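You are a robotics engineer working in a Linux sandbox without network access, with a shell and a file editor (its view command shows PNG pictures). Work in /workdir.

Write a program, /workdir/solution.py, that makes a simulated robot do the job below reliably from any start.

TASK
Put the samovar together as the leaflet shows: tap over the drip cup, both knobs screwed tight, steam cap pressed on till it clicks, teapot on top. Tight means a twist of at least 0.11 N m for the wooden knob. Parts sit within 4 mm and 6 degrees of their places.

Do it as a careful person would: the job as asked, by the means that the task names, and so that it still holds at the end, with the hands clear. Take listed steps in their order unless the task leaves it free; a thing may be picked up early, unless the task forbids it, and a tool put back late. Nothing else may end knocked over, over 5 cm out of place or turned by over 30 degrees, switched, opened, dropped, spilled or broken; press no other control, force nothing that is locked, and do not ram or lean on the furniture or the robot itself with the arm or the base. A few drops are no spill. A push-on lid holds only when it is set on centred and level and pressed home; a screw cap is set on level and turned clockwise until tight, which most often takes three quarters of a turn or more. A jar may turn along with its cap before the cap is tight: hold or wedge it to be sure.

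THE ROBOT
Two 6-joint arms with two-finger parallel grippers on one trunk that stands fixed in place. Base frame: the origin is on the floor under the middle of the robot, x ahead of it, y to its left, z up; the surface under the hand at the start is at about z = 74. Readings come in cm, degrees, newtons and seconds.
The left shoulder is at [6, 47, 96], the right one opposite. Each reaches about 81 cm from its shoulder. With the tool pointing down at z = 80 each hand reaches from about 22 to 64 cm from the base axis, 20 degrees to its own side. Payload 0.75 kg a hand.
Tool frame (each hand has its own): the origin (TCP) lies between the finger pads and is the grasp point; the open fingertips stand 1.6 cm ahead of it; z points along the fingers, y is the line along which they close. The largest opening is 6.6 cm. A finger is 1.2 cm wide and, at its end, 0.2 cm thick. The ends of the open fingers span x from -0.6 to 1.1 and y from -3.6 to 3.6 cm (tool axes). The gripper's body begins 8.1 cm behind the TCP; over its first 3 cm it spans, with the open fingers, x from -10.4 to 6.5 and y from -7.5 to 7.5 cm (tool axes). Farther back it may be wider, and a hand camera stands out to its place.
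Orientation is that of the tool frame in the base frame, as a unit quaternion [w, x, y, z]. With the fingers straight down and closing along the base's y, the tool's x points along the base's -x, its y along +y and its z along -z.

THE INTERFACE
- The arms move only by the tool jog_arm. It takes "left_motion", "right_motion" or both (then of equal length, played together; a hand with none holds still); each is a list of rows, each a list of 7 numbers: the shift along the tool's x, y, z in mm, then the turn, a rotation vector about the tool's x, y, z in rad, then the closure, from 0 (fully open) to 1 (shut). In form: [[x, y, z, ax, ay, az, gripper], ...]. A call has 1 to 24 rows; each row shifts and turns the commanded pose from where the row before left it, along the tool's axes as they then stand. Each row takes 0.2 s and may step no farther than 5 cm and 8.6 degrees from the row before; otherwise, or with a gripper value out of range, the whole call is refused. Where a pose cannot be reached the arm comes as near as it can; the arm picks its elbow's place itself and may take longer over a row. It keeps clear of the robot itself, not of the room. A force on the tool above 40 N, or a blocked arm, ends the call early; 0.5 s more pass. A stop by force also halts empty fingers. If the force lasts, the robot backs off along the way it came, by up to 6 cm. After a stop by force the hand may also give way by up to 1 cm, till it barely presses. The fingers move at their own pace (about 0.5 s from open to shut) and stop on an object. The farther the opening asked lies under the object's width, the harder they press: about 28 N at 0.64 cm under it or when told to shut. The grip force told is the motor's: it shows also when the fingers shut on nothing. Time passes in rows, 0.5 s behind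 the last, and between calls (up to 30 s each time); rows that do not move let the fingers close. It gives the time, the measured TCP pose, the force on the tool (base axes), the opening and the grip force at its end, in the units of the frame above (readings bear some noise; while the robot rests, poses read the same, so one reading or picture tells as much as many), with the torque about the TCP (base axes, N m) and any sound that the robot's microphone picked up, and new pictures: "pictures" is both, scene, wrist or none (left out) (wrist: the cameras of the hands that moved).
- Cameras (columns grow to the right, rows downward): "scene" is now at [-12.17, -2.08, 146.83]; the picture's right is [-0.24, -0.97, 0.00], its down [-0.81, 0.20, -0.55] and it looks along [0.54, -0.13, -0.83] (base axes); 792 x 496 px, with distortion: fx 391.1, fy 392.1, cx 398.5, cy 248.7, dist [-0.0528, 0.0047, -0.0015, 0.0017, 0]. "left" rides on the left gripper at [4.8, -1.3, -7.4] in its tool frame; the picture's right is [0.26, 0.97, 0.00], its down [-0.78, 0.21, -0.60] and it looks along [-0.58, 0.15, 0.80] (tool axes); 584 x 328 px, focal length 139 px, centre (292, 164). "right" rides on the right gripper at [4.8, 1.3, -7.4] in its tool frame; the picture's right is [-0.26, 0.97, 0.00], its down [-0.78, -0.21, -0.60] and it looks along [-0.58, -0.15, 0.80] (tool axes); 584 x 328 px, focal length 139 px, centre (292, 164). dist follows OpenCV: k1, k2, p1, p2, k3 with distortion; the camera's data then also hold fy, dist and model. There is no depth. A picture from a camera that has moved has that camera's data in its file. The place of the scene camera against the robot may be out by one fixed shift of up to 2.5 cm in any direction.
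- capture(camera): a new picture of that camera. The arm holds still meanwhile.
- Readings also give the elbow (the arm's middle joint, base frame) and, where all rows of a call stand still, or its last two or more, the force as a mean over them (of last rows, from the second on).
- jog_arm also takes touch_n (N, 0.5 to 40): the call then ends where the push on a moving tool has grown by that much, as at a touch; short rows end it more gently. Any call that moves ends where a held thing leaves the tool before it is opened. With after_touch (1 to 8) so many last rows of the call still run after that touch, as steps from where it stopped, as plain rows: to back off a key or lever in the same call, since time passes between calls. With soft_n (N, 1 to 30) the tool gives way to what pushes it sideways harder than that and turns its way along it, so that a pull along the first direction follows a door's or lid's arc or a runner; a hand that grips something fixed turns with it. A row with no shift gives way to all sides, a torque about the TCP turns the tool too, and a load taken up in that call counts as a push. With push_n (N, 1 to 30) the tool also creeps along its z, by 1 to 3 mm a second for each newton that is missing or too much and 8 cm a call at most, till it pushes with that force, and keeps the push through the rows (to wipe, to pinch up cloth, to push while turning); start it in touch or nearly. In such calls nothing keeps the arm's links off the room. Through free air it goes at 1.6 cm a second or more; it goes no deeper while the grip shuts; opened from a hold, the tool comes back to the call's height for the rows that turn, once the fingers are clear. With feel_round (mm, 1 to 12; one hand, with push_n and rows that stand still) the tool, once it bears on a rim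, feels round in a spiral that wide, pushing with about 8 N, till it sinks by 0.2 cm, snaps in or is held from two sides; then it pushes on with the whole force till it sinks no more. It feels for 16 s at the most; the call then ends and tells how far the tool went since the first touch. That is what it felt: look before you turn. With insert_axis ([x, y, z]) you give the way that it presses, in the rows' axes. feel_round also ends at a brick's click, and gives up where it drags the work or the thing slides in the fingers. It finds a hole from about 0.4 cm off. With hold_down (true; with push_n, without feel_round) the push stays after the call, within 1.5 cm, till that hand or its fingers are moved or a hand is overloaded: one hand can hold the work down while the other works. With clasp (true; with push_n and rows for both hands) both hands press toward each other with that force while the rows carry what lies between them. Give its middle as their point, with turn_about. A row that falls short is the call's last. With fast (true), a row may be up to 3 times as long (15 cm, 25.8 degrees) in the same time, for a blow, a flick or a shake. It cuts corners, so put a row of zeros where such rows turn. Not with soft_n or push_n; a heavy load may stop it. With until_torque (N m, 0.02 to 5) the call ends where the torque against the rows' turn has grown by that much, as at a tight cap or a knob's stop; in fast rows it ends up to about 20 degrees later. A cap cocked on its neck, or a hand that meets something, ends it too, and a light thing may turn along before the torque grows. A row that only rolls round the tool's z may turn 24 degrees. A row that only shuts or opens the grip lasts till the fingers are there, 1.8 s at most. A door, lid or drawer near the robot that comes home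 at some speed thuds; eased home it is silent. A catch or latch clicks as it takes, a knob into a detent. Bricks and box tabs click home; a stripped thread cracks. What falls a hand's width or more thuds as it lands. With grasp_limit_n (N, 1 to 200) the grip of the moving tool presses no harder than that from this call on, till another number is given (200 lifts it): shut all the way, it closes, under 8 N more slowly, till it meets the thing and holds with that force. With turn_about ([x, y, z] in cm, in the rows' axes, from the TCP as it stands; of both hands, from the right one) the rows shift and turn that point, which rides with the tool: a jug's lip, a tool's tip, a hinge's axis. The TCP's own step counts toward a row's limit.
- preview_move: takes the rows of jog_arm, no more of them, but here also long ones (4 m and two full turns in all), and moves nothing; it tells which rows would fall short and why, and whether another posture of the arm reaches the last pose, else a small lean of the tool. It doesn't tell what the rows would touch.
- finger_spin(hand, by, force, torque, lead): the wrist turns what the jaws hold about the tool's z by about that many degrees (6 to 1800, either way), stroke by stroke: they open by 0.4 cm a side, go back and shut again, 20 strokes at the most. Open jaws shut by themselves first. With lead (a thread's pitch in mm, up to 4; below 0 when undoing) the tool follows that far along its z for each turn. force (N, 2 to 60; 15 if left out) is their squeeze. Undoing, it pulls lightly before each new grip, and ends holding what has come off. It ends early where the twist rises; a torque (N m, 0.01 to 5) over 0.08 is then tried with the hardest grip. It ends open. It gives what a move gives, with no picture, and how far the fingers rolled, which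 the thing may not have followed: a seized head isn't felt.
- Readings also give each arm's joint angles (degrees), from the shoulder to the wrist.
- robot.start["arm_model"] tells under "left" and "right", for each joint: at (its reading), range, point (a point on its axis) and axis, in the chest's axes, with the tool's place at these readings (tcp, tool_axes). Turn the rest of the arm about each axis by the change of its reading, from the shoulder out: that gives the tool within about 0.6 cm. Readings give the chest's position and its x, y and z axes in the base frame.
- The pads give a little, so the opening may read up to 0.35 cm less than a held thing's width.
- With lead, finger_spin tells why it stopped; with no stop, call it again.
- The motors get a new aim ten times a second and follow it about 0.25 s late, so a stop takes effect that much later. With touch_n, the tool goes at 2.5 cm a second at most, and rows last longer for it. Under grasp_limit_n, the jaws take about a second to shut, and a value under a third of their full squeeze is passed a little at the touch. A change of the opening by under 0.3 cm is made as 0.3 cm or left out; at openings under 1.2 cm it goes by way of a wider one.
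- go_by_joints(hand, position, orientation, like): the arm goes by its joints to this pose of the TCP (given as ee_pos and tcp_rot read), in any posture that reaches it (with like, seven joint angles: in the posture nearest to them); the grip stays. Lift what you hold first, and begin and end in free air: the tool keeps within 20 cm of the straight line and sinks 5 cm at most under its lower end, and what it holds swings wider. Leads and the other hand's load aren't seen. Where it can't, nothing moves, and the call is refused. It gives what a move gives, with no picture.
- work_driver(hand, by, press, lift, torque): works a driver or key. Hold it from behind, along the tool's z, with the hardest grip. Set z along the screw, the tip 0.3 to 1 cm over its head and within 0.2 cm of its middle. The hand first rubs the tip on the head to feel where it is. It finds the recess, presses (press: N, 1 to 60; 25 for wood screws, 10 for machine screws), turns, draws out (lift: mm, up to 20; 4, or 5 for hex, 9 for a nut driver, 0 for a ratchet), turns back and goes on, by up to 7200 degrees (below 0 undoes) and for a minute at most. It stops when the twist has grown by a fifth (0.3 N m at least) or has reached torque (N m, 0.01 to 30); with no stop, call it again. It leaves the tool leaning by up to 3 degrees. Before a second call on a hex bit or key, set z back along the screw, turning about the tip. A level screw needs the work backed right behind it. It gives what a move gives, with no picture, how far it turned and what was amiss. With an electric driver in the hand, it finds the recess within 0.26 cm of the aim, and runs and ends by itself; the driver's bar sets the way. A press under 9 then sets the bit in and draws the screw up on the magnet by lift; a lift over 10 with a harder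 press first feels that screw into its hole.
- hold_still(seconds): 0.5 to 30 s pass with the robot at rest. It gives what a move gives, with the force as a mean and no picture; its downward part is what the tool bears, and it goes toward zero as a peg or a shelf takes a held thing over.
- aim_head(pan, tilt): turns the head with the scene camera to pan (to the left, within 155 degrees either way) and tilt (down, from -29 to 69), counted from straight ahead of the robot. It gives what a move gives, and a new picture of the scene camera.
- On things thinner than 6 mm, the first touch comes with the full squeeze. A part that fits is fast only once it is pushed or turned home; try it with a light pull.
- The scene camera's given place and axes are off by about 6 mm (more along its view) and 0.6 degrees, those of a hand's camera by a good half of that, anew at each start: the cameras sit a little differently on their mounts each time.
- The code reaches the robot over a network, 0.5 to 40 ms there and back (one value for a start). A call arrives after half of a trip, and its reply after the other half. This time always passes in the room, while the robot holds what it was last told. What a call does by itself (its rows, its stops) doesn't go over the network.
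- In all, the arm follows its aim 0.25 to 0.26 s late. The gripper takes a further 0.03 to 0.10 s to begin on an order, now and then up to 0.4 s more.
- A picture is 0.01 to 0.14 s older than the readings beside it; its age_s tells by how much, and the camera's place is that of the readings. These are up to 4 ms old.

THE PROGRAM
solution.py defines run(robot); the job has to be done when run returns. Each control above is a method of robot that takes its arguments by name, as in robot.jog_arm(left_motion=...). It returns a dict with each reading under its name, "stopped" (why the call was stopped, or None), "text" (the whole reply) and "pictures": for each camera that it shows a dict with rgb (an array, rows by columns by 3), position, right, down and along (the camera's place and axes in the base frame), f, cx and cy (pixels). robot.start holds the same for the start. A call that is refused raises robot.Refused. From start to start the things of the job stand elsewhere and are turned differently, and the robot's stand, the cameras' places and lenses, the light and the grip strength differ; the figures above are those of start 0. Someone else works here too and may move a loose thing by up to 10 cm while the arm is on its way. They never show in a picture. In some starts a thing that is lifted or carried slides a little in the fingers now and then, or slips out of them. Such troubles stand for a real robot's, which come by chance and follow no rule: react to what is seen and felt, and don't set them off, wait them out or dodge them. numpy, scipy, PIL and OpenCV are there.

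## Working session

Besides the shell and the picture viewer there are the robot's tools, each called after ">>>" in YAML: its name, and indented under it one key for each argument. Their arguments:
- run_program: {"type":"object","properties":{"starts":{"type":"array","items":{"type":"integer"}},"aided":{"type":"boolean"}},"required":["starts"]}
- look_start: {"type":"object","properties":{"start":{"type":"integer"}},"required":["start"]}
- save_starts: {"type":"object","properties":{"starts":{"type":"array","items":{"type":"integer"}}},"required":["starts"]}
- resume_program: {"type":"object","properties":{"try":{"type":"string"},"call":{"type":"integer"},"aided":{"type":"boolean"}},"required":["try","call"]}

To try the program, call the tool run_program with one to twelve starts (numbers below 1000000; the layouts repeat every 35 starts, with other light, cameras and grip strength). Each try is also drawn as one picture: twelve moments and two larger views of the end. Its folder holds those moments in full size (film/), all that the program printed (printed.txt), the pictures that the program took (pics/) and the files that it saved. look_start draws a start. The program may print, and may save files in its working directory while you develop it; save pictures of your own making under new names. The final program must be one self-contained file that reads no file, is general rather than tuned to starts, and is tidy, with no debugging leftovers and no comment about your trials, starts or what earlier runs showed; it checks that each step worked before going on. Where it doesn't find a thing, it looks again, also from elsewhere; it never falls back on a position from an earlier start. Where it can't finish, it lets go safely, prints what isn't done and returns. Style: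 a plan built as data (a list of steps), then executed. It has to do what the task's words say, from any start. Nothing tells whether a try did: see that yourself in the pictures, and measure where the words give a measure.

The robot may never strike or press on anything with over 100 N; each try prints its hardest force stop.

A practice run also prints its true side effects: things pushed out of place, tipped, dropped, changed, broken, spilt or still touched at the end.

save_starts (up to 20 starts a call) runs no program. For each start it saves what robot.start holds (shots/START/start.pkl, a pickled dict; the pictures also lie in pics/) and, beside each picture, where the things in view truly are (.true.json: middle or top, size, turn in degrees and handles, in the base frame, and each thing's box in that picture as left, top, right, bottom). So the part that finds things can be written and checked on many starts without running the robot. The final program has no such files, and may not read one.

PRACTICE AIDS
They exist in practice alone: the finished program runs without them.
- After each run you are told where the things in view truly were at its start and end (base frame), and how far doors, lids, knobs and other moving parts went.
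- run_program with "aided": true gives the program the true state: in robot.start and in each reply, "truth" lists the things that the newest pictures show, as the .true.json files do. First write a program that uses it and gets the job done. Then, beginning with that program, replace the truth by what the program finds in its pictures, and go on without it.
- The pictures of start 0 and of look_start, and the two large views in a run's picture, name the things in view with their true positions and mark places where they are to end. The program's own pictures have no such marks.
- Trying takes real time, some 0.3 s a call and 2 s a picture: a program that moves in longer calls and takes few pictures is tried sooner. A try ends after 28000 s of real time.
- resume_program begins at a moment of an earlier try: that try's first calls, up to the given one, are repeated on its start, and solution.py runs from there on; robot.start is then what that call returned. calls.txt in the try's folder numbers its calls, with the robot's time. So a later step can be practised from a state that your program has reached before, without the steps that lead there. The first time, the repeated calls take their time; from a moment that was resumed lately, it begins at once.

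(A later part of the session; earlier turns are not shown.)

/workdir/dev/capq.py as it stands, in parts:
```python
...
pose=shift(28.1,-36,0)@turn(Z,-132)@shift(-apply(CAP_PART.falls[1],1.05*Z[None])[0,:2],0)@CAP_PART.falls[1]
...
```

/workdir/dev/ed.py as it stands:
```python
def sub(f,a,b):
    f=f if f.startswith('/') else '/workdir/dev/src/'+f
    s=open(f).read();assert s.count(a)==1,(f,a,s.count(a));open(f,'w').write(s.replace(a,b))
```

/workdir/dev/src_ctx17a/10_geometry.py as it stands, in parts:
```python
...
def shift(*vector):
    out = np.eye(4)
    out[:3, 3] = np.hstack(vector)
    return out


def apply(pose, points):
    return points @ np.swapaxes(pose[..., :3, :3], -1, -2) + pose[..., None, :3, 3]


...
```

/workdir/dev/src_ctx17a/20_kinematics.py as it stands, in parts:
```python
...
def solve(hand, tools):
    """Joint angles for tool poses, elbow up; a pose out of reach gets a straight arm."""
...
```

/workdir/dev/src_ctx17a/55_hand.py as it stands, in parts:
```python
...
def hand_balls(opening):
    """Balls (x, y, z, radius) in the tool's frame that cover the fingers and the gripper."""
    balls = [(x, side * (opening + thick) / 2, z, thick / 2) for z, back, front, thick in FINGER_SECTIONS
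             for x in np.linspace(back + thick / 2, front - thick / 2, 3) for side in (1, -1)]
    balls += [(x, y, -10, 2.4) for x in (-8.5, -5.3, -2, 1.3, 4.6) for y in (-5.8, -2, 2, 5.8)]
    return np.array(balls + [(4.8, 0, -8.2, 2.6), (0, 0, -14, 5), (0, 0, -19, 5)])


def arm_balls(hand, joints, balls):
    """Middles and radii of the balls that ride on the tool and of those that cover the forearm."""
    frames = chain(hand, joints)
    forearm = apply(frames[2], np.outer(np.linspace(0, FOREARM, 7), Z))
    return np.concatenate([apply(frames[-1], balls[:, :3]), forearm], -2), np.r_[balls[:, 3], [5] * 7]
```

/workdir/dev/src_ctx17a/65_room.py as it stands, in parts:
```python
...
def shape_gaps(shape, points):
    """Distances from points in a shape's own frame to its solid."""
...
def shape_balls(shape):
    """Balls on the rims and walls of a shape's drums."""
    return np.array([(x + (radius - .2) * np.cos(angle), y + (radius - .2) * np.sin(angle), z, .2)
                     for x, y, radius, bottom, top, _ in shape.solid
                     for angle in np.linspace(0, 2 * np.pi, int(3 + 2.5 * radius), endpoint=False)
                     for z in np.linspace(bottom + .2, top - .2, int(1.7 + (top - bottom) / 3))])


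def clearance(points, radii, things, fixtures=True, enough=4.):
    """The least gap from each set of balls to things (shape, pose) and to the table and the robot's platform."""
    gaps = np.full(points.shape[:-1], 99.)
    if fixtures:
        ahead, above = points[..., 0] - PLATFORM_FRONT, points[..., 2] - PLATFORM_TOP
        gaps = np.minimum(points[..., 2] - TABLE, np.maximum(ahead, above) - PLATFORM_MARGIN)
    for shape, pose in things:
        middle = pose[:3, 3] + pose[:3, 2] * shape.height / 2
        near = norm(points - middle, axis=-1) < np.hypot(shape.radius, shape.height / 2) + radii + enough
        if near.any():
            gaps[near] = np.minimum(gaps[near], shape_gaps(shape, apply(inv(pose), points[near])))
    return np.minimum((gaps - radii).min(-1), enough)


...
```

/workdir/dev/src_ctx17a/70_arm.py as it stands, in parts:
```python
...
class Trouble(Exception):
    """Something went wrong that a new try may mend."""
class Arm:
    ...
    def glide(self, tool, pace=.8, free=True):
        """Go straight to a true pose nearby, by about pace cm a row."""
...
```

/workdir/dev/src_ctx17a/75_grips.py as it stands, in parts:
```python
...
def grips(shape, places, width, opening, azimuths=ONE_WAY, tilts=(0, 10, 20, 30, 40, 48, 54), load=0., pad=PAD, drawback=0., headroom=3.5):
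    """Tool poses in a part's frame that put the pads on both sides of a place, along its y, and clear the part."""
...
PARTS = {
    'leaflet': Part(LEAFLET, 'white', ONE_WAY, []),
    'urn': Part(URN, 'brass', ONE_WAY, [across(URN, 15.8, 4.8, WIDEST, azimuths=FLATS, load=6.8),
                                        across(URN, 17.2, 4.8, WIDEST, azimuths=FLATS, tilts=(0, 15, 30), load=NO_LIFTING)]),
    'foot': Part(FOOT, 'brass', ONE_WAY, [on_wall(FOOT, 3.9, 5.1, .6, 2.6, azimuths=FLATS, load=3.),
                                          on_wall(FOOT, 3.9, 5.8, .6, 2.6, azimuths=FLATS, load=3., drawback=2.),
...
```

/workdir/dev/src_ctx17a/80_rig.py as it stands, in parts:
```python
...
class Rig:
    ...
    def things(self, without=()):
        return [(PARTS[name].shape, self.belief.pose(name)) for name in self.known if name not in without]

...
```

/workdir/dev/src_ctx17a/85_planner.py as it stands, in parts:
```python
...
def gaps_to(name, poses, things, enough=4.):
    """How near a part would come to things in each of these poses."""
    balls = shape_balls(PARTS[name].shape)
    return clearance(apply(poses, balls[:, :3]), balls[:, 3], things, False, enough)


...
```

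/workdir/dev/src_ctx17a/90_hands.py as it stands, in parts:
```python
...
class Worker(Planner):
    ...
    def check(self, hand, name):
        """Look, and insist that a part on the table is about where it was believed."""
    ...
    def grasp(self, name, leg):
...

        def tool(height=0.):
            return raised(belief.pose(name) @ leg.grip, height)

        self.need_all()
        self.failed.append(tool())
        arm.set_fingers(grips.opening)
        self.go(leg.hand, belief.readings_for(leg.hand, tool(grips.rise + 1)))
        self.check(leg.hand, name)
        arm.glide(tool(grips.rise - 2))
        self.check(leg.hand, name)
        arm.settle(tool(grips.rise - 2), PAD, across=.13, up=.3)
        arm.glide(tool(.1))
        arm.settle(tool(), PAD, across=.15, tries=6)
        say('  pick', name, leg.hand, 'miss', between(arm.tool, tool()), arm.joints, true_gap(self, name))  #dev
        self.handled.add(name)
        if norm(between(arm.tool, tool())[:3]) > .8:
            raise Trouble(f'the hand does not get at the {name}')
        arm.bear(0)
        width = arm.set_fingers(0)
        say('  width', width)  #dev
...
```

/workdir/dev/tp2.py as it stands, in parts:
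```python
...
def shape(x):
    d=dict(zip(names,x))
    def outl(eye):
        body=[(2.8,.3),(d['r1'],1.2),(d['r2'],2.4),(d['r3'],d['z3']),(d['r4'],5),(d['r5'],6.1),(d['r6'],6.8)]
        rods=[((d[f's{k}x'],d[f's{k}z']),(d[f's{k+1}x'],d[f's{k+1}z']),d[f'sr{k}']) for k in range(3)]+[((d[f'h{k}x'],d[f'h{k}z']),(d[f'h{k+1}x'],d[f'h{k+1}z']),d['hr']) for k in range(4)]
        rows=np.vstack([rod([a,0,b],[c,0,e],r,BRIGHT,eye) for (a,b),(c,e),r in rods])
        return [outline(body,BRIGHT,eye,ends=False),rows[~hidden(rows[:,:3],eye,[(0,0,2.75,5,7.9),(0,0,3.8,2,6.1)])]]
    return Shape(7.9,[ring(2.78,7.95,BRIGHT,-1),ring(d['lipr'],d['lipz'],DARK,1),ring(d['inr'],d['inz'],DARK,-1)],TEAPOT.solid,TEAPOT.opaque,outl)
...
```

```bash
cd /workdir/dev; cat src/80_rig.py src/82_survey.py
```

```text
# ---------------------------------------------------------------- rig

PARKED = {hand: solve(hand, shift(26, SHOULDERS[hand][1], 109) @ DOWN) for hand in HANDS}
MODEL_ERROR = spread(.035, .05, .3, .3)
SLIPPED, PUSHED = spread(.6, .6, 6, 6), spread(2, .03, .2, 8)
SHOWN, FAINT = .45, .35  # the shares of its marks from which a part counts as seen, at once or where no other pose fits better
SMALL = 4.  # the radius under which a picture tells little of a part in the hand or on its seat


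class Rig:
    """The robot's arms and cameras, and what they have shown so far."""

    def __init__(self, robot):
        self.robot, self.belief, self.reply = robot, Belief(), robot.start
        self.known, self.fastened, self.handled, self.snaps = [], [], set(), 0
        self.twins, self.last_seats = {}, {}
        for hand in HANDS:
            self.belief.read(hand, read_joints(robot.start, hand))
            mount = inv(read_pose(robot.start, hand)) @ Picture(robot.start['pictures'][hand]).pose
            self.belief.enter(hand + ' camera', mount, spread(.3, .35, .25, .25), hand)
        self.arms = {hand: Arm(hand, self.call, self.belief) for hand in HANDS}

    def call(self, control, **arguments):
        try:
            self.reply = getattr(self.robot, control)(**arguments)
        except self.robot.Refused as refusal:
            raise Trouble(f'a move was refused: {refusal}') from None
        self.snaps += any(sound in (self.reply.get('heard') or '') for sound in ('snap', 'click'))
        for hand in HANDS:
            self.belief.read(hand, read_joints(self.reply, hand))
        record(self, control, arguments)  #dev
        return self.reply

    def enter(self, name, offset, doubt, parent=None):
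        self.belief.enter(name, offset, doubt, parent)
        self.known = [other for other in PARTS if other in self.known or other == name]

    def things(self, without=()):
        return [(PARTS[name].shape, self.belief.pose(name)) for name in self.known if name not in without]

    def play(self, name, slide, swing):
        """The covariance of a held part's slip between the pads, by so many cm and degrees."""
        pads = self.belief.pose(self.belief.parents[name]) @ shift(PAD)
        x, y, z = pads[:3, :3].T
        swinging = one_way(np.cross(y, self.belief.pose(name)[:3, 3] - pads[:3, 3]), y) * np.radians(swing) ** 2
        return one_way(x * slide, 0, 0, 0) + one_way(z * slide, 0, 0, 0) + swinging

    def picture(self, source):
        """A new picture of the scene camera or of a hand's, with the robot itself masked."""
        shot = self.robot.capture(camera=source)
        record_shot(self, shot)  #dev
        picture = Picture(shot['pictures'][source], self.belief.pose(source + ' camera'))
        picture.camera = source + ' camera'
        if source in HANDS:
            for hull, side in itertools.product(FINGER_HULLS, (1, -1)):
                corners = apply(self.arms[source].tool, (np.array(hull) + Y * self.reply[source + '_width'] / 2) * [1, side, 1])
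                cv2.fillConvexPoly(picture.free, cv2.convexHull(np.clip(picture.project(corners), -3e3, 3e3).astype(np.int32)), 0)
            picture.free = cv2.erode(picture.free, np.ones((5, 5)))
            picture.free[285:] = 0
        hide_platform(picture)
        balls = [ball for hand in HANDS if hand != source for ball in zip(*arm_balls(hand, self.arms[hand].joints, hand_balls(WIDEST)))]
        return covered(picture, [(Shape(0, [], [(0, 0, radius, -radius, radius)]), shift(middle)) for middle, radius in balls])

    def calibrate(self, hand, data):
        """Learn where a hand's camera sits from a picture of its open fingers."""
        picture = Picture(data)
        picture.camera = hand + ' camera'
        self.spot(picture, hand, finger_shape(hand), needed=.6)

    def spot(self, picture, name, shape, starts=None, needed=SHOWN, slack=np.zeros((6, 6))):
        """Fit a thing from the best of starts, or near where it is believed; slack is the covariance of an unnoticed move.

        Returns the share of its marks that show, and learns from the fit if that is over needed. None: it is out of view.
        """
        picture.pose, prior = self.belief.pose(picture.camera), self.belief.pose(name)
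        screens = self.things([name])
        count = len(placed_marks(picture, shape, prior, screens)[0])
        if count < 18:
            return None
        doubt = self.belief.relation(name, picture.camera)[1]
        loose = 3 * (doubt + slack) + 4 * MODEL_ERROR
        fits = [refine(picture, shape, start, prior, loose, screens)
                for start in starts or likely_poses(picture, shape, prior, doubt + slack, screens)]
        pose, information, share, seen = max(fits, key=lambda fit: fit[2] * min(fit[3], count))
        error = MODEL_ERROR + one_way((prior - picture.pose)[:3, 3] * (.003 + .025 / shape.radius), 0, 0, 0)
        if shape is KEY:
            error = error + spin(prior, 5)
        if shape in (URN, LID, TEAPOT) and seen:
            looks, screens, turned, plain = self.find_turn(picture, name, pose, loose)
            angle = turn_from(prior, turned)
            jumped = abs(angle) > 1.5 + 2.5 * np.degrees(np.sqrt(doubt[5, 5]))
            if not plain or jumped and not fits_better(picture, looks, turned, turned @ turn(Z, -angle), screens):
                if plain: say('    JUMP REFUSED', name, angle)  #dev
                turned, error = pose, error + spin(prior, 50)
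            elif jumped:
                slack = slack + spin(prior, angle)
                loose = 3 * (doubt + slack) + 4 * MODEL_ERROR
            say('    turn', name, plain, f'{turn_from(prior, turned):.1f}')  #dev
            pose, information, share, seen = refine(picture, looks, turned, prior, loose, screens, ROUNDS[2:])
        step = between(prior, pose)
        surprise = step @ inv(loose) @ step
        trace_spot(self, picture, picture.camera, name, shape, screens, pose, step, share, seen, count, surprise, share > needed and seen > .6 * count and surprise < 12)  #dev
        if seen < .6 * count or surprise > 12:
            return 0.
        if share > needed:
            blur = inv(np.eye(6) + information @ error)
            if slack.any():
                self.belief.loosen(name, slack)
            self.belief.learn(name, picture.camera, blur @ information, blur @ (information + inv(loose)) @ step)
        return share

    def find_turn(self, picture, name, pose, doubt):
        """For a nearly round part: the shape to fit, what may hide it, its pose as best turned, and whether plainly so."""
        shape = PARTS[name].shape
        if shape is not LID:
            return shape, self.things([name]), *best_fitted_turn(picture, shape, pose, self.things([name]))
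        knobs = [knob for knob in self.fastened if STEPS[knob].finish == 'screw']
        studs, screens = [STEPS[knob].seat[:2] for knob in knobs], self.things([name, *knobs])
        turned, plain = best_turn(picture, lid_pins(studs), pose, np.clip(80 * np.sqrt(doubt[5, 5]), 16, 50), screens)
        if plain:
            return lid_pins(studs, LID_RINGS.edges), screens, turned, True
        return LID_RINGS, self.things([name]), pose, False

    def weigh_twin(self, picture, name):
        """Gather evidence on whether a part on the table stands as believed or the other way round."""
        shape, pose = PARTS[name].shape, self.belief.pose(name)
        picture.pose, poses = self.belief.pose(picture.camera), [pose, swung(shape, pose, 180)]
        if shape is LID:
            poses[1] = best_turn(picture, lid_pins(), poses[1], 165, self.things([name]))[0]
        fits = [refine(picture, shape, start, start, spread(.5, .1, 1, 3), self.things([name]))[2:] for start in poses]
        if max(share for share, _ in fits) > .45:
            self.twins[name] += evidence(*fits[0]) - evidence(*fits[1])
            say('    twin', name, self.twins[name])  #dev
        if self.twins[name] < 0:
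            self.belief.enter(name, poses[1], spread(.5, .03, .2, 4))
            self.twins[name] *= -1
        if self.twins[name] > 40:
            del self.twins[name]

    def find(self, picture, name, middle=(50, 0), span=66):
        """Search a picture for a part on the table, and take it up into the belief."""
        part, picture.pose = PARTS[name], self.belief.pose(picture.camera)
        self.known = [other for other in self.known if other != name]
        say('   find', name)  #dev
        rests = part.rests + part.falls * (name in self.handled)
        others = self.things([name, *self.belief.riders(name)])
        others += [(PARTS[lost].shape, self.belief.pose(STEPS[lost].onto) @ seat) for lost, seat in self.last_seats.items()]
        found = locate(covered(picture, others), tones(picture), part, rests, middle, span)
        if found:
            fitted, resting = found
            faceless = part.turns == ANY_TURN and lean(resting) < 45
            self.enter(name, resting, spread(2, .03, .2, .1 if faceless else 8))
            self.spot(picture, name, part.shape, [fitted], needed=.3)
            if part.turns == ONE_WAY or lean(resting) > 45 and part.shape is not CAP:
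                self.twins[name] = 0.
                self.weigh_twin(picture, name)
        return bool(found)

    def gone(self, picture, name, share):
        """Whether a part on the table is plainly not where it was believed."""
        shape, pose, others = PARTS[name].shape, self.belief.pose(name), self.things([name])
        if shape is FOOT and share < .1 and 'urn' not in self.belief.riders(name):
            if len(placed_marks(picture, shape, pose, others)[0]) > 60:
                return True
        return share <= SHOWN and vanished(covered(picture, others), tones(picture), shape, pose)

    def study(self, picture):
        """Learn from all parts in a picture; tells for each the share of its marks that show where it was believed."""
        eye, zoom = picture.pose[:3, 3], picture.focal[0] / 139
        reach = {name: norm(self.belief.pose(name)[:3, 3] - eye) / zoom for name in self.known}
        order = sorted(self.known, key=lambda name: reach[name] / PARTS[name].shape.radius ** .5)
        shares = {name: self.spot(picture, name, PARTS[name].shape) for name in order if reach[name] < 25 + 5 * PARTS[name].shape.radius}
        for name, share in shares.items():
            if share is None or self.belief.parents[name]:
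                continue
            if self.gone(picture, name, share):
                say('VANISHED', name)  #dev
                shares[name] = float(self.find(picture, name, self.belief.pose(name)[:2, 3], 14))
            elif name in self.twins:
                self.weigh_twin(picture, name)
        return shares

    def look(self, source, name=None):
        """Learn from a new picture; tells whether the named part shows where it was believed or nearby. None: it is out of view."""
        picture = self.picture(source)
        share = self.study(picture).get(name)
        if share is None:
            return None
        if share > SHOWN or name not in self.known:
            return bool(share > SHOWN)
        shape, parent = PARTS[name].shape, self.belief.parents[name]
        if parent in HANDS:
            moved = self.spot_slipped(picture, name, share)
        elif parent and shape.radius < SMALL and share > FAINT:
            return True
        else:
            slack = PUSHED if not parent else spin(self.belief.pose(name), 15) if shape is KEY else SLIPPED
            moved = (self.spot(picture, name, shape, needed=.55, slack=slack) or 0) > .55
        if moved or (shape.radius > SMALL or not parent) and (self.spot(picture, name, shape, needed=FAINT) or 0) > FAINT:
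            return True
        return not parent and self.find(picture, name, self.belief.pose(name)[:2, 3], 14)

    def spot_slipped(self, picture, name, share):
        """Whether a held part shows better than by this share once it is taken to have slid or swung between the pads."""
        shape, pose, pads = PARTS[name].shape, self.belief.pose(name), self.belief.pose(self.belief.parents[name]) @ shift(PAD)
        slides = np.array([shift(x, 0, z) for x, z in itertools.product((-.5, 0, .5), repeat=2)])
        guesses, needed = [(shape, slides, .4, 2)], .58
        if shape is CAP:
            guesses += [(CAP_BEFORE_BRASS, slides[[4]], .1, 1), (CAP_BEFORE_BRASS, slides, .4, 2)]
        if shape.radius > SMALL:
            guesses, needed = [(shape, np.vstack([slides, turn(Y, range(-32, 33, 4))]), .4, 16)], max(share + .08, .4)
        return any((self.spot(picture, name, looks, list(pads @ slips @ inv(pads) @ pose), needed, self.play(name, slide, swing)) or 0) > needed
                   for looks, slips, slide, swing in guesses)

    def watch(self, hand, name, creep):
        """Look at a held part, which may have crept by about so much in the fingers. False: a big one does not show."""
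        self.belief.loosen(name, self.play(name, creep, 10 * creep))
        return self.look(hand, name) is not False or PARTS[name].shape.radius < SMALL or bool(self.look('scene', name))
# ---------------------------------------------------------------- survey

# Places of the tool, pointing down, and the headings in which the left hand looks from them; the right one
# takes their mirror images. The second lot serves only while a part is missing.
VANTAGES = [[(31, 22, 100, -90), (40, 32, 101, 0)], [(32, 16, 100, 90), (50, 22, 102, -100), (44, 20, 102, 120), (28, 4, 101, 0)]]
RESTING_ARM = Shape(50, [], [(0, 0, 17, 0, 50)])


class Surveyor(Rig):
    """Moves the arms through free air, and finds the parts and the table's edges."""

    def __init__(self, robot):
        super().__init__(robot)
        self.table = np.zeros((0, 2))

    def missing(self):
        return [name for name in PARTS if name not in self.known and name != 'leaflet']

    def need_all(self):
        """Insist that no part is missing, for the hand might run into it."""
        if self.missing():
            raise Trouble('not in sight: ' + ', '.join(self.missing()))

    def park(self, hand):
        if abs(self.arms[hand].joints - PARKED[hand]).max() > 5:
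            self.go_alone(hand, PARKED[hand])

    def overlook(self, name=None):
        """Look with the head, with both arms out of its view."""
        for hand in HANDS:
            self.park(hand)
        return self.look('scene', name)

    def go(self, hand, joints):
        """Bring an arm to these readings on a clear path, with the other arm parked."""
        other = HANDS[hand == 'left']
        self.park(other)
        self.go_alone(hand, joints, [(RESTING_ARM, shift(20, SHOULDERS[other][1], 100))])

    def go_alone(self, hand, joints, extra=()):
        arm, balls, errors = self.arms[hand], hand_balls(self.reply[hand + '_width']), self.belief.flaws[hand][LASTING]
        held = [name for name in self.belief.riders(hand) if name in self.known]
        for name in held:
            own = shape_balls(PARTS[name].shape)
            balls = np.vstack([balls, np.c_[apply(inv(arm.tool) @ self.belief.pose(name), own[:, :3]), own[:, 3]]])
        route = Route(hand, arm.joints + errors, joints + errors, balls, arm.load, self.things(held) + list(extra))
        way = held and route.safe_way(lambda tools: self.risk(held[0], tools)) or route.short_way()
        if not way:
            raise Trouble(f'no clear path for the {hand} arm')
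        arm.travel([stretch - errors for stretch in way])

    def table_margins(self, points):
        """How far inside the table's edges, and ahead of the platform, each set of points lies."""
        margins = points[..., 0].min(-1) - PLATFORM_FRONT
        for corner, (x, y) in zip(self.table, unit(np.roll(self.table, -1, 0) - self.table)):
            margins = np.minimum(margins, (points @ [-y, x, 0]).min(-1) - corner @ [-y, x])
        return margins

    def risk(self, name, tools):
        """How bad a fall of the held part would be from each tool pose: from high up, near the table's edge, onto something."""
        shape, places = PARTS[name].shape, (tools @ self.belief.offsets[name])[..., None, :3, 3]
        heights = (places[..., 0, 2] - TABLE).clip(0)
        onto_things = clearance(places * [1, 1, 0] + Z * (TABLE + 2), np.array([min(shape.radius, 8)]), self.things([name]), False) < 1
        return 1 + heights / 4 + 8 * np.exp(-self.table_margins(places).clip(-5) / (4 + heights / 3)) + 2 * onto_things

    def wake(self):
        """Bring the arms out of the head's view, and turn it to the table."""
        for hand in HANDS:
            self.calibrate(hand, self.robot.start['pictures'][hand])
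            self.arms[hand].jump(PARKED[hand])
        head = Picture(self.call('aim_head', pan=0, tilt=50)['pictures']['scene'])
        self.belief.enter('scene camera', head.pose, spread(1.3, 1.3, .6, .6))

    def note_leaflet(self, picture):
        picture.pose = self.belief.pose(picture.camera)
        pose = locate_leaflet(picture, tones(picture))
        if pose is not None:
            self.enter('leaflet', pose, spread(1, .1, .1, 2))

    def note_table(self, picture, reach):
        picture.pose = self.belief.pose(picture.camera)
        points = np.vstack([self.table, table_points(picture, tones(picture), reach)])
        self.table = cv2.convexHull(points.astype(np.float32))[:, 0].astype(float)

    def scan(self, picture):
        self.study(picture)
        for name in self.missing():
            self.find(picture, name)

    def survey(self):
        """Look with the head, then with the hands, till every part is found; one that was left on its seat may still be there."""
        first = not len(self.table)
        for hand in HANDS:
            self.park(hand)
        pictures = [self.picture('scene')]
        if first:
            self.note_leaflet(pictures[0])
        self.scan(pictures[0])
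        for places, hand in itertools.product(VANTAGES, HANDS):
            side = np.sign(SHOULDERS[hand][1])
            for x, y, z, yaw in places:
                joints = solve(hand, shift(x, y * side, z) @ turn(Z, yaw * side) @ DOWN)
                wanted = self.missing() or first and places is VANTAGES[0]
                if wanted and clearance(*arm_balls(hand, joints, hand_balls(WIDEST)), self.things()) > 3:
                    self.go(hand, joints)
                    pictures.append(self.picture(hand))
                    self.scan(pictures[-1])
                    self.note_table(pictures[-1], 1.7)
        if first:
            self.note_leaflet(pictures[0])
            self.note_table(pictures[0], 2.1)
        for name in self.missing():
            if name in self.last_seats:
                print(f'The {name} shows nowhere else, so it is taken to be on its seat.')
                self.enter(name, self.last_seats[name], spread(.6, .05, 1, 6), STEPS[name].onto)
        self.need_all()
```

```bash
cd /workdir/dev; cat drop.py; grep -n "^\[9[4-9]\]" ../runs/057_start236/say.txt | grep -v spot | cut -c1-200
```

```text
_whole=_run
def _run(robot):
    if not any(t['name']=='samovar foot' and round(t['centre'][0],1) in (42.0,49.0) and round(t['centre'][1],1) in (8.9,10.6) for t in robot.start['truth']): return _whole(robot)
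    w=Builder(robot);w.wake();w.survey();w.choose_site();RNG=np.random.default_rng(int(robot.start['left_ee_pos'][0]*100))
    name='steam cap'
    for k in range(5):
        for tries in range(5):
            try:
                w.recover()
                if w.missing(): w.survey()
                leg=w.stage(name,[]);w.grasp(name,leg);w.lift(name,leg);arm=w.arms[leg.hand]
                t=true_of(w,name);print('IN HAND',len(LOG),t and t['tilt'],round(lean(w.belief.pose(name))))
                w.go(leg.hand,w.belief.readings_for(leg.hand,raised(leg.goal,STEPS[name].depth+2.5)@inv(w.belief.offsets[name])))
                w.look(leg.hand);t=true_of(w,name);print('AT SEAT',len(LOG),t and t['tilt'])
                if k==4: return
                S,c=w.spots(name);c=c+norm(S[:,:2,3]-[44,np.sign(SHOULDERS[leg.hand][1])*25],axis=1)/8;G=shift(S[c.argmin()][:2,3],RNG.uniform(86,92))
                T=[G@turn(Z,z)@turn(Y,a)@DOWN for z in range(0,360,45) for a in (-60,-30,0,30,60)];T=[t for t in T if leeway(solve(leg.hand,t))>5 and lean(t@inv(leg.grip))>55 and clearance(*arm_balls(leg.hand,solve(leg.hand,t),hand_balls(5)),w.things([name]))>2]
                w.go(leg.hand,w.belief.readings_for(leg.hand,T[RNG.integers(len(T))]))
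                arm.set_fingers(5);w.call('hold_still',seconds=2);w.held=None
                w.picture('scene');t=true_of(w,name);print(' fell',t and (t['centre'],t['tilt']))
                break
            except Trouble as e:
                say('TROUBLE',e);print(len(LOG),e)
                if 'not in sight' in str(e): return
        else: return
201:[94]    find steam cap
202:[94]     locate 0.88 0.62 [44.49 18.43 74.01]
203:[94]     locate 0.81 0.56 [45.14 19.04 74.94]
204:[94]     locate 0.87 0.60 [44.71 18.99 75.8 ]
207:[94]   inspected (0, 0, np.float64(2.43)) (89, 135, np.float64(1.59)) (89, -45, np.float64(1.48)) (89, -75, np.float64(1.46)) (89, -135, np.float64(1.45)) TRUE z [74.0, 76.1] c [44.3, 18.9, 75.0] 
```

```bash
cd /workdir/dev; cat src/50_parts.py src/77_finder.py
```

```text
# ---------------------------------------------------------------- parts
# A part's origin is the middle of its underside. The tap, the drip cup and the steam nipple lie toward -y.

STUDS = [(6.2, 0), (-6.2, 0)]
NIPPLE = (0, -5.8)
SOCKET = (0, -12.25)
CUP = (0, -15.15)


class Shape:
    """What a part looks like (marks, opaque drums) and what room it takes (solid drums, with a bore)."""

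    def __init__(self, height, edges, solid, opaque=(), outlines=lambda eye: [], screen=None):
        self.height = height
        self.edges = edges
        self.outlines = outlines
        self.opaque = opaque
        self.solid = np.array([(*drum, -9)[:6] for drum in solid], float)
        self.screen = screen or [(x, y, radius + .1, low, high) for x, y, radius, low, high, _ in self.solid]
        self.radius = (np.hypot(*self.solid[:, :2].T) + self.solid[:, 2]).max()

    def marks(self, eye):
        return np.vstack(self.edges + self.outlines(eye))


def plate_edges():
    sides = [turn(Z, angle)[:3, :3] for angle in (0, 90, 180, 270)]
    return ([line(side @ [-6, 6, 1.68], side @ [6, 6, 1.68], side @ Y, WARM) for side in sides[:2] + sides[3:]]
            + [line([s * 2.4, -6, 1.68], [s * 6, -6, 1.68], -Y, WARM) for s in (1, -1)]
            + [line([s * 2.04, -7, 1.32], [s * 2.04, -12.5, 1.32], s * X, WARM) for s in (1, -1)])


def urn_outline(eye):
    handles = [rod([s * 11.63, -2.2, 10.47], [s * 11.63, 2.2, 10.47], .87, WARM, eye) for s in (1, -1)]
    pipes = [rod([0, y0, z0], [0, y1, z1], .5, WARM, eye) for y0, z0, y1, z1 in ((-8.6, 5, -10.8, 5), (-15.1, 4, -15.2, 2.4))]
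    return handles + pipes + [outline([(1.08, 3.7), (1.14, 6.3)], WARM, eye, shift(SOCKET, 0), ends=False)]


def key_outline(eye):
    bow = [(.8, 3.05), (1.6, 4.33), (1.46, 5.64), (0, 6.3)]
    rows = [outline([(.45, 0), (.6, 2.4), (.9, 2.45), (.9, 2.75)], WARM, eye)]
    for side, face, ((x0, z0), (x1, z1)) in itertools.product((1, -1), (Y, -Y), zip(bow, bow[1:])):
        start, end = np.array([side * x0, 0, z0]) + .27 * face, np.array([side * x1, 0, z1]) + .27 * face
        rim = unit(np.array([side * (z1 - z0), 0, x0 - x1]))
        if (eye - start) @ rim * ((eye - start) @ face) < 0:
            rows.append(line(start, end, rim + face, WARM, pitch=.25))
    return rows


def knob_outline(eye):
    rows = outline([(1., 0), (1., 1.15), (1.22, 1.6), (1.23, 3.02), (.66, 3.55)], BROWN, eye)
    rows[rows[:, 2] < .1, 12] = WARM
    return [rows]


def stud_outlines(eye, knobs):
    return [KNOB.marks(eye - (*at, 1)) + np.r_[at, 1, [0] * 10] if at in knobs
            else outline([(.29, 1.), (.29, 1.75)], COOL, eye, shift(at, 0)) for at in STUDS]


def lid_pins(knobs=(), rings=()):
    """What shows the lid's turn, with or without its rings: the nipple, and the studs or the knobs that sit on them."""
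    opaque = LID.opaque + [(*at, radius, low + 1, high + 1) for at in knobs for _, _, radius, low, high in KNOB.opaque]
    return Shape(LID.height, [*rings, LID.edges[-1]], LID.solid, opaque, lambda eye: stud_outlines(eye, knobs))


def teapot_outline(eye):
    body = [(2.8, .3), (3.6, 1.2), (4.27, 2.4), (4.6, 3.8), (4.46, 5), (3.83, 6.1), (3.48, 6.8)]
    spout = [(5, 3.78, .68), (5.96, 4.5, .55), (6.31, 6.18, .45), (7.3, 7.45, .45)]
    handle = [(-4.6, 5.95, .43), (-5.69, 6.52, .43), (-7.06, 5.68, .43), (-6.93, 4.3, .43)]
    rows = np.vstack([rod([x0, 0, z0], [x1, 0, z1], radius, BRIGHT, eye)
                      for bends in (spout, handle) for (x0, z0, radius), (x1, z1, _) in zip(bends, bends[1:])])
    behind = hidden(rows[:, :3], eye, [(0, 0, 2.75, 5, 7.9), (0, 0, 3.8, 2, 6.1)])
    return [outline(body, BRIGHT, eye, ends=False), rows[~behind]]


FOOT = Shape(
    6.2, plate_edges() + [ring(4.25, 6.2, WARM, -1), ring(4.2, 6.2, BRIGHT, 1), ring(3.6, 6.2, DARK),
                          ring(2.66, 3.02, WARM, at=CUP)],
    [(0, 0, 4.25, 3.8, 6.2, 3.55), (0, 0, 4.25, 1.7, 3.8, 2.8), (0, 0, 6.3, 0, 1.7), (0, -8, 2.4, .8, 1.4),
     (0, -11.5, 2.4, .8, 1.4), (*CUP, 2.7, 0, 3.1)] + [(x, y, 2.2, 0, 1.7) for x in (-4.4, 4.4) for y in (-4.4, 4.4)],
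    opaque=[(0, 0, 3.4, 1.8, 6.1), (0, 0, 4.1, 1.8, 5.5), (*CUP, 2.3, 1.5, 2.8)])
PAN = Shape(
    2., [ring(2.6, 2, BRIGHT), ring(2.39, 2, DARK), ring(.53, 2, BRIGHT)],
    [(0, 0, 2.6, 0, 2, 2.35), (0, 0, 2.6, 0, .25), (0, 0, .55, 0, 2)], screen=[(0, 0, 2.7, 0, 2)])
GRATE = Shape(
    2.8, [ring(3.35, .3, DARK, -1), ring(3.35, 0, DARK, 1)],
    [(0, 0, 3.35, 0, .35), (0, 0, .6, 0, 2.8)], opaque=[(0, 0, .7, 0, 2.8)])
URN = Shape(
    17.8, [ring(8.05, 12.96, WARM, -1), ring(7.45, 12.96, DARK), ring(2.47, 17.8, BRIGHT), ring(2.1, 17.8, DARK),
           ring(1.16, 6.5, WARM, at=SOCKET), ring(.67, 6.5, DARK, at=SOCKET)],
    [(0, 0, 8.4, 4, 13), (0, 0, 6.8, 1.5, 4), (0, 0, 3.4, 0, 1.5), (0, 0, 2.4, 13, 17.8, 2.1), (0, -9.5, 1.2, 4.4, 5.6),
     (*SOCKET, 1.15, 3.5, 6.5), (0, -14, .7, 4.2, 5.5), (0, -15.1, .6, 2.2, 5)]
    + [(s * x, y, 1.3, 7.5, top) for s in (1, -1) for x, top in ((9.4, 9.5), (11.3, 11.4)) for y in (-2.2, 0, 2.2)],
    opaque=[(0, 0, 2.05, 3, 17.7), (0, 0, 7.3, 2, 12.8), (0, 0, 8., 5, 11.5)],
    outlines=urn_outline)
KEY = Shape(
    6.3, [], [(0, 0, .6, 0, 2.4), (0, 0, .9, 2.4, 2.8)] + [(x, 0, .35, 3 + abs(x), 6.3 - abs(x) / 2) for x in np.arange(-1.25, 1.3, .5)],
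    opaque=[(0, 0, .8, 2.5, 2.7)] + [(x, 0, .22, 2.8 + 1.2 * abs(x), 6.1 - abs(x) / 2) for x in np.arange(-1.2, 1.3, .3)],
    outlines=key_outline, screen=[(0, 0, .9, 0, 3), (0, 0, 1.6, 3, 6.3)])
LID = Shape(
    3.4, [ring(8.1, .9, WARM), ring(7.56, 1, LINE), ring(3.97, 1, LINE), ring(2.55, 3.4, DARK), ring(.27, 1.84, DARK, at=NIPPLE)],
    [(0, 0, 8.1, 0, 1, 2.55), (0, 0, 2.95, 1, 3.4, 2.55), (*NIPPLE, .5, 1, 1.9)] + [(*at, .3, 1, 1.7) for at in STUDS],
    opaque=[(0, 0, 2.45, 1, 3.3), (0, 0, 2.9, 1.1, 2.9)], outlines=lambda eye: stud_outlines(eye, ()))
LID_RINGS = Shape(3.4, LID.edges[:-1], LID.solid, LID.opaque)
KNOB = Shape(
    3.6, [ring(1.01, .13, GLINT, 1)], [(0, 0, 1.05, 0, 1.3), (0, 0, 1.25, 1.3, 3.6)],
    opaque=[(0, 0, .95, .05, 1.6), (0, 0, 1.18, 1.65, 3.05)], outlines=knob_outline)
CAP_PROFILE = [(.89, 0), (.92, 1.59), (.43, 2.1)]
CAP = Shape(2.1, [ring(.95, 1.59, BRIGHT, 1)], [(0, 0, .95, 0, 2.1)], outlines=lambda eye: [outline(CAP_PROFILE, WARM, eye)])
FALLEN_CAP = Shape(
    2.1, [ring(.92, 1.67, EITHER, 1), ring(.58, 0, EITHER, facing=-Z), ring(.89, 0, EITHER, facing=-Z)], CAP.solid, outlines=CAP.outlines)
CAP_BEFORE_BRASS = Shape(
    2.1, [ring(.95, 1.59, EITHER, 1), ring(.43, 2.1, EITHER)], CAP.solid, outlines=lambda eye: [outline(CAP_PROFILE, EITHER, eye)])
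CROWN = Shape(
    4.5, [ring(4.25, 4.5, WARM), ring(2.57, 3.19, DARK)],
    [(0, 0, 4.25, 3.2, 4.5, 4.05), (0, 0, 4.25, 2.8, 3.2, 2.55), (0, 0, 2.9, 0, 2.8, 2.55)],
    screen=[(0, 0, 4.35, 2.8, 4.5), (0, 0, 3, 0, 2.8)])
TEAPOT = Shape(
    7.9, [ring(2.78, 7.95, BRIGHT, -1), ring(2.34, 7.91, DARK, 1), ring(2.37, 6.8, DARK, -1)],
    [(0, 0, 4.55, 2, 5.4), (0, 0, 3.4, 0, 2), (0, 0, 3.7, 5.4, 6.3), (0, 0, 2.7, 6.3, 7.9, 2.24), (5.3, 0, 1, 2.5, 4.5),
     (6.8, 0, 1.1, 4, 7.8), (-4.8, 0, .9, 2.4, 6.9), (-6.5, 0, 1, 2.8, 6.9)],
    opaque=[(0, 0, 1.9, 1, 6), (0, 0, 4.2, 2.6, 5.2)], outlines=teapot_outline)
TEAPOT_LID = Shape(
    3.3, [ring(2.8, .7, BRIGHT, -1), ring(2.8, .6, BRIGHT, 1), ring(2.59, .87, LINE, 1)],
    [(0, 0, 2.1, 0, .6), (0, 0, 2.8, .6, 1), (0, 0, 1.8, 1, 1.5), (0, 0, .78, 1.5, 3.3)], opaque=[(0, 0, .8, 1.5, 3.3)])
BLOCK = Shape(
    2.2, [line(side @ [-a, b, 2.2], side @ [a, b, 2.2], side @ Y, WARM, -side @ Y)
          for side, a, b in [(turn(Z, angle)[:3, :3], *((3, 2), (2, 3))[angle // 90 % 2]) for angle in (0, 90, 180, 270)]],
    [(x, 0, 2.5, 0, 2.2) for x in (-1.3, 1.3)])
LEAFLET = Shape(
    27., [np.zeros((0, 13))], [(x, y, radius, bottom, top) for y, radius, bottom, top in ((0, 10.5, 0, 9), (1, 7.5, 9, 18), (2, 4.5, 18, 27))
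                               for x in np.linspace(radius - 22, 22 - radius, 7)] + [(x, -7, 3.5, 0, 9) for x in (-19, 19)])
# ---------------------------------------------------------------- finder

PLAIN = 1.  # likeness and share of marks, added, from which a part counts as found


def tones(picture):
    """Masks of a picture by material, judged against the green of the table, and the stretch that the table covers."""
    rgb = cv2.GaussianBlur(picture.rgb, (0, 0), .6) + 4
    green = (rgb[..., 1] > 1.17 * rgb[..., 0]) & (rgb[..., 1] > rgb[..., 2]) & (picture.free > 0)
    ratio = np.log(rgb / np.median(rgb[green if green.any() else ~green], 0))
    light = ratio[..., 1]
    red, blue = ratio[..., 0] - light, ratio[..., 2] - light
    grey, black = (red > .14) & (red < .6) & (blue > -.05), (light < -.55) & (blue > -.25) & (red + blue > .1) & (red < .5)
    table = (red < .14) & (abs(blue) < .3) & (light < .4) & ~black & (picture.free > 0)
    _, labels, sizes, _ = cv2.connectedComponentsWithStats(cv2.erode(table.astype(np.uint8), np.ones((3, 3))))
    stretch = np.isin(labels, 1 + np.flatnonzero(sizes[1:, 4] > sizes[1:, 4].max(initial=0) / 6)).astype(np.uint8)
    if stretch.any():
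        cv2.fillConvexPoly(stretch, cv2.convexHull(cv2.findNonZero(stretch)), 1)
    return {'table': table, 'stretch': stretch, 'black': black,
            'steel': grey & (abs(light) < .6), 'white': grey & (light > .35),
            'brass': (blue < -.45) & (red > .1) & (red < .8 - .3 * (blue + .45)),
            'brown': (red > .5) & (light < -.1) & (blue > -1.2), 'wood': (red > .45) & (light > -.3) & (abs(blue + .45) < .35)}


def hide_platform(picture):
    pixels = np.indices(picture.free.shape[::-1]).T
    picture.free[picture.on_level(pixels, PLATFORM_TOP)[:, 0].reshape(picture.free.shape) < PLATFORM_FRONT - .5] = 0


def values_at(image, picture, points):
    """An image's values where points show; 0 where they don't."""
    pixels = picture.project(points)
    shown = picture.sees(pixels)
    column, row = np.moveaxis(np.rint(pixels * shown[..., None]).astype(int), -1, 0)
    return image[row, column] * shown


def hulls(picture, shape, pose, margin=0.):
    """The outlines, in pixels, of a shape's drums that lie ahead of the camera."""
    circle = turn(Z, range(0, 360, 30))[:, :3, 0]
    drums = [apply(pose, np.vstack([circle * (radius + margin) + (x, y, z) for z in (bottom - margin, top + margin)]))
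             for x, y, radius, bottom, top, _ in shape.solid]
    drums = [drum[(drum - picture.pose[:3, 3]) @ picture.pose[:3, 2] > 1] for drum in drums]
    return [cv2.convexHull(np.rint(picture.project(drum).clip(-3e3, 3e3)).astype(np.int32)) for drum in drums if len(drum)]


def covered(picture, things):
    """A copy of the picture without the things (shape, pose) that are accounted for."""
    rest = copy.copy(picture)
    rest.free = picture.free.copy()
    for shape, pose in things:
        for hull in hulls(picture, shape, pose, .3):
            cv2.fillConvexPoly(rest.free, hull, 0)
    return rest


def likeness(picture, masks, part, pose):
    """How well a part's silhouette is filled with its material and surrounded by table; at most 1."""
    layers = np.zeros((3, *picture.free.shape), np.uint8)
    for layer, margin in zip(layers, (-.1, .15, .8 + part.shape.radius / 15)):
        for hull in hulls(picture, part.shape, pose, margin):
            cv2.fillConvexPoly(layer, hull, 1)
    left, top, width, height = cv2.boundingRect(layers[2])
    box = np.s_[top:top + height, left:left + width]
    inside, edge, near, free = (image[box] > 0 for image in (*layers, picture.free))
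    own, other = masks[part.tone][box], ~masks['table'][box]
    if (inside & free).sum() < .55 * inside.sum() + 5 or not (near & ~edge & free).any():
        return -1.
    return (.6 * own + .4 * other)[inside & free].mean() - (.6 * own + .6 * other)[near & ~edge & free].mean() - .3 * (~free[inside]).mean()


def candidates(picture, masks, part, rest, middle, span):
    """Poses on the table within span of middle at which a part would show in its own colour."""
    shape, centre = part.shape, apply(rest, part.shape.height / 2 * Z[None])
    pitch = np.clip(shape.radius / 5, .4, 1)
    places = np.mgrid[-span:span:pitch, -span:span:pitch, :1].reshape(3, -1).T + [*middle, 0]
    places = places[(places[:, 0] > PLATFORM_FRONT - 2) & (places[:, 0] < 85) & (abs(places[:, 1]) < 65)]
    fill = cv2.blur(((.7 * masks[part.tone] + .3 * ~masks['table']) * masks['stretch']).astype(np.float32), (3, 3))
    core = centre * Z + np.vstack([np.eye(3), -np.eye(3)]) * min(shape.radius / 2, 4)
    places = places[values_at(fill, picture, core + places[:, None]).mean(1) > .3]
    period = 360 / len(part.turns) if lean(rest) < 1 else 360
    yaws = np.arange(0, period if period > 15 and shape is not LID else 1, min(80 / shape.radius, 22.5))
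    poses = np.concatenate([placed_at(places + yaw * Z, shift(-centre[0, :2], 0) @ rest) for yaw in yaws])
    points = shape_balls(shape)[:, :3]
    merits = values_at(fill, picture, apply(poses, points[::len(points) // 50 + 1])).mean(1)
    middles, chosen = np.tile(places, (len(yaws), 1)), []
    for _ in range(6):
        if merits.max(initial=0) > .35:
            near = np.flatnonzero(norm(middles - middles[merits.argmax()], axis=1) < shape.radius + 1)
            near = near[np.argsort(-merits[near])]
            best_by_yaw = np.unique(near // len(places), return_index=True)[1]
            chosen += list(poses[np.union1d(near[:30:3], near[best_by_yaw * (lean(rest) > 45)])])
            merits[near] = 0
    return sorted(chosen, key=lambda pose: -likeness(picture, masks, part, pose))


def swung(shape, pose, yaw):
    """A pose turned about the vertical through the middle of the shape's axis."""
    middle = pose[:3, 3] + pose[:3, 2] * shape.height / 2
    return shift(middle) @ turn(Z, yaw) @ shift(-middle) @ pose


def evidence(share, seen):
    """What a fit's marks say for it; those that are missing speak against it."""
    return seen * (share - .4)


def locate(picture, masks, part, rests, middle, span):
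    """A part's pose on the table as fitted, and as it rests exactly; None where it doesn't show plainly."""
    def fit(start):
        pose, _, share, seen = refine(picture, part.shape, start, start, spread(1, .1, 1.5, 12))
        return likeness(picture, masks, part, pose), share, seen, pose

    found = []
    for rest in rests:
        fits = [fit(pose) for pose in candidates(picture, masks, part, rest, middle, span)[:8 if lean(rest) > 45 else 4]]
        alike, share, _, pose = max(fits, key=lambda fit: fit[0] + fit[1], default=(-1, 0, 0, None))
        if alike + share > .5 and (part.turns != ANY_TURN or lean(pose) > 45):
            if part.shape is LID:
                fits = [fit(best_turn(picture, lid_pins(), pose, 180)[0])]
            else:
                fits += [fit(swung(part.shape, pose, yaw)) for yaw in np.arange(0, 360, 15 if part.shape.radius > 6 else 30)]
            most = max(fit[2] for fit in fits)
            alike, share, _, pose = max(fits, key=lambda fit: fit[0] + evidence(*fit[1:3]) / most)
        if alike + share > PLAIN:
            found.append((alike + share, pose, placed_at(np.array([[*pose[:2, 3], heading((pose @ inv(rest))[:3, 0])]]), rest)[0]))
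        say('    locate', f'{alike:.2f} {share:.2f}', None if pose is None else pose[:3, 3])  #dev
    return max(found, key=lambda fit: fit[0])[1:] if found else None


def vanished(picture, masks, shape, pose):
    """Whether bare table shows where a thing should be."""
    inside = np.zeros_like(picture.free)
    for hull in hulls(picture, shape, pose, -.1):
        cv2.fillConvexPoly(inside, hull, 1)
    shown = inside & picture.free > 0
    return shown.sum() > .3 * inside.sum() + 10 and masks['table'][shown].mean() > .65


def table_points(picture, masks, reach):
    """Places at which a picture shows the table, up to reach times as far from the camera as that is high."""
    rows, columns = np.nonzero(cv2.erode((masks['table'] & masks['stretch']).astype(np.uint8), np.ones((5, 5)))[::3, ::3])
    points = picture.on_level(np.c_[np.r_[columns, 0], np.r_[rows, 0]] * 3, TABLE)[:-1]
    return points[norm(points - picture.pose[:3, 3], axis=1) < reach * (picture.pose[2, 3] - TABLE), :2]


def locate_leaflet(picture, masks):
    """The leaflet's pose, from the line on which its white face meets the table; None if there is none."""
    poses = placed_at(np.mgrid[55:95., -50:51:2, -135:-44:3].reshape(3, -1).T, shift(0, 0, TABLE))
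    along = np.linspace(-20, 20, 14)
    face = apply(poses, np.array([(x, -9.65 + .45 * z, z) for x in along for z in (.5, 3)]))
    front = apply(poses, np.array([(x, -10.6, 0) for x in along] + [(x, -9, 0) for x in (-24, -22.5, 22.5, 24)]))
    merits = values_at(masks['white'], picture, face).mean(1) + values_at(masks['table'], picture, front).mean(1)
    return poses[merits.argmax()] if merits.max() > 1.3 else None
```

```bash
cd /workdir/dev; cat > e_.py <<'E'
from ed import sub
sub('65_room.py','''def clearance(points''','''def middle_of(shape, pose):
    return pose[:3, 3] + pose[:3, 2] * shape.height / 2


def clearance(points''')
sub('65_room.py','''        middle = pose[:3, 3] + pose[:3, 2] * shape.height / 2
        near = norm(points - middle, axis=-1) <''','''        near = norm(points - middle_of(shape, pose), axis=-1) <''')
sub('77_finder.py','''    middle = pose[:3, 3] + pose[:3, 2] * shape.height / 2
    return shift(middle)''','''    middle = middle_of(shape, pose)
    return shift(middle)''')
sub('85_planner.py','''    """How near a part would come to things in each of these poses."""
    balls = shape_balls(PARTS[name].shape)
    return clearance(apply(poses, balls[:, :3]), balls[:, 3], things, False, enough)
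''','''    """How near a part would come to things in each of these poses; below 0 also where it would cover one."""
    balls, middles = shape_balls(PARTS[name].shape), np.reshape([middle_of(*thing) for thing in things], (-1, 3))
    covering = shape_gaps(PARTS[name].shape, apply(inv(poses), middles)).min(-1, initial=enough)
    return np.minimum(covering, clearance(apply(poses, balls[:, :3]), balls[:, 3], things, False, enough))
''')
sub('90_hands.py','''        self.check(leg.hand, name)
        arm.glide(tool(grips.rise - 2))
''','''        self.check(leg.hand, name)
        if clearance(*arm_balls(leg.hand, solve(leg.hand, tool()), hand_balls(grips.opening)), self.things([name]), False) < -.5:
            raise Trouble(f'something is in the way to the {name}')
        arm.glide(tool(grips.rise - 2))
''')
E
python3 e_.py; cat src/10_geometry.py; cat capq.py; cat capd.py
```

```text
# ---------------------------------------------------------------- geometry
# Lengths are in cm. A pose is a 4 x 4 matrix; most helpers also take stacks of them.

X, Y, Z = np.eye(3)


def turn(axis, degrees):
    """The pose that turns about an axis through the origin."""
    degrees = np.asarray(degrees, float)
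    vectors = np.radians(degrees).reshape(-1, 1) * axis
    out = np.tile(np.eye(4), (len(vectors), 1, 1))
    out[:, :3, :3] = Rotation.from_rotvec(vectors).as_matrix()
    return out.reshape(degrees.shape + (4, 4))


def shift(*vector):
    out = np.eye(4)
    out[:3, 3] = np.hstack(vector)
    return out


def apply(pose, points):
    return points @ np.swapaxes(pose[..., :3, :3], -1, -2) + pose[..., None, :3, 3]


def nudge(pose, step):
    """Shift a pose by step[:3] and turn it about its origin by step[3:] (rad), in base axes."""
    out = pose.copy()
    out[:3, :3] = Rotation.from_rotvec(step[3:]).as_matrix() @ pose[:3, :3]
    out[:3, 3] += step[:3]
    return out


def between(start, end):
    """The step that nudges start to end."""
    spin = Rotation.from_matrix(end[:3, :3] @ start[:3, :3].T).as_rotvec()
    return np.r_[end[:3, 3] - start[:3, 3], spin]


def strides(poses):
    return np.array([between(start, end) for start, end in zip(poses, poses[1:])])


def unit(vectors):
    return vectors / np.maximum(norm(vectors, axis=-1, keepdims=True), 1e-9)


def wrap(degrees):
    return (degrees + 180) % 360 - 180


def heading(vector):
    return np.degrees(np.arctan2(vector[..., 1], vector[..., 0]))


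def lean(pose):
    """Degrees between a pose's z and the vertical."""
    return np.degrees(np.arccos(np.clip(pose[2, 2], -1, 1)))


def spread(across, up, tilt, yaw):
    """The covariance of a nudge, from its standard deviations in cm and degrees."""
    return np.diag(np.r_[across, across, up, np.radians([tilt, tilt, yaw])] ** 2)


def one_way(*step):
    """The covariance of a nudge that goes one way only, from its standard deviation."""
    return np.outer(np.hstack(step), np.hstack(step))


def spin(pose, degrees):
    """The covariance of a turn about a pose's own z."""
    return one_way(0, 0, 0, pose[:3, 2] * np.radians(degrees))


def turn_from(pose, other):
    """Degrees by which the other pose is turned about this one's z."""
    return heading((inv(pose) @ other)[..., :3, 0])


def raised(poses, height):
    return shift(0, 0, height) @ poses


def placed_at(places, rest):
    """Poses for places (x, y, yaw) of a part that rests like this at the origin."""
    poses = turn(Z, places[:, 2]) @ rest
    poses[:, :2, 3] = places[:, :2]
    return poses
exec(open('lib.py').read())
D={d[:2]:d for d in pickle.load(open('capd.pkl','rb'))}
print([k for k,d in D.items() if d[-1]<45])
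G=[('052',(920,924,926),89,-95),('052',(950,957,959),136,95),('236',(100,102,109),89,100),('236',(133,139,144),89,-113),('236',(144,150,152),89,-113),('237',(44,49,58),89,92),('237',(77,83,85),136,177),('237',(105,112,114),89,-12)]
U=[k for k,d in D.items() if d[-1]<45]
for r in ('054','055','236','237'): G.append((r,[k[1] for k in U if k[0]==r][:3],0,0))
def mk(z=1.59,bore=.55,tb=EITHER,rim=1,top=0,prof=CAP_PROFILE,r=.95,ot=WARM):
    return Shape(2.1,[ring(bore,0,tb,facing=-Z),ring(r,z,EITHER,1)]+[ring(.89,0,EITHER,facing=-Z)]*rim+[ring(prof[-1][0],2.1,EITHER)]*top,CAP.solid,outlines=lambda eye:[outline(prof,ot,eye)])
P={}
def test(S):
    out=[]
    for run,ii,tl,ty in G:
        T=0
        for i in ii:
            _,_,data,cp,free,c,tilt=D[run,i]
            if (run,i) not in P: P[run,i]=Picture(data,cp);P[run,i].free=free
            st=[shift(c[:2],0)@turn(Z,yaw)@shift(-apply(rest,1.05*Z[None])[0,:2],0)@rest for rest in CAP_PART.rests+CAP_PART.falls for yaw in range(0,360 if lean(rest)>1 else 1,20)]
            T=T+np.array([refine(P[run,i],S,s,s,spread(.5,.1,1,4))[2] for s in st])/len(ii)
        ok=np.array([abs(lean(s)-tl)<5 and (tl==0 or abs(wrap(heading(s[:3,2])-ty))<32) for s in st])
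        out.append((T[ok].max(),T[ok].max()-T[~ok].max()))
    return ' '.join(f'{a*100:.0f}/{b*100:+.0f}' for a,b in out)
for kw in ({},dict(z=1.68),dict(z=1.68,top=1),dict(z=1.68,top=1,rim=0,bore=.58),dict(z=1.64,r=.9,top=1,bore=.58,prof=[(.89,0),(.9,1.62),(.38,2.08)]),dict(z=1.68,r=.9,top=1,bore=.58,tb=DARK,prof=[(.89,0),(.9,1.62),(.38,2.08)])): print(kw,'\n   ',test(mk(**kw)),flush=True)
pose=shift(28.1,-36,0)@turn(Z,-132)@shift(-apply(CAP_PART.falls[1],1.05*Z[None])[0,:2],0)@CAP_PART.falls[1]
print(holding_costs('steam cap',pose[None])[0].min(0).round(1))
exec(open('lib.py').read())
D=[]
for run in ('054','055','052','056_start235','056_start236','056_start237'):
    L,V=load(run);seen=set();M=mounts(V,0)
    for v in V[::-1]:
        i,name,camera,cp,pose,others,good,share=v
        if name!='steam cap' or i in seen or camera.startswith('scene'): continue
        seen.add(i);h=camera.split()[0];r=L[i-1][2]
        t=[t for t in r['truth'] if t['name']=='steam cap']
        if not t or t[0]['centre'][2]>75.2 or norm((pose-cp)[:3,3])>22: continue
        if run.endswith('235') and i>50: continue
        p=Picture(r['pictures'][h],cp)
        if h in M: mask(p,cp@inv(M[h]),r[h+'_width'])
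        D.append((run[-3:],i,r['pictures'][h],cp,p.free,apply(pose,1.05*Z[None])[0],t[0]['tilt']))
    del L,V
D.sort(key=lambda d:d[:2]);pickle.dump(D,open('capd.pkl','wb'));print(len(D))
```

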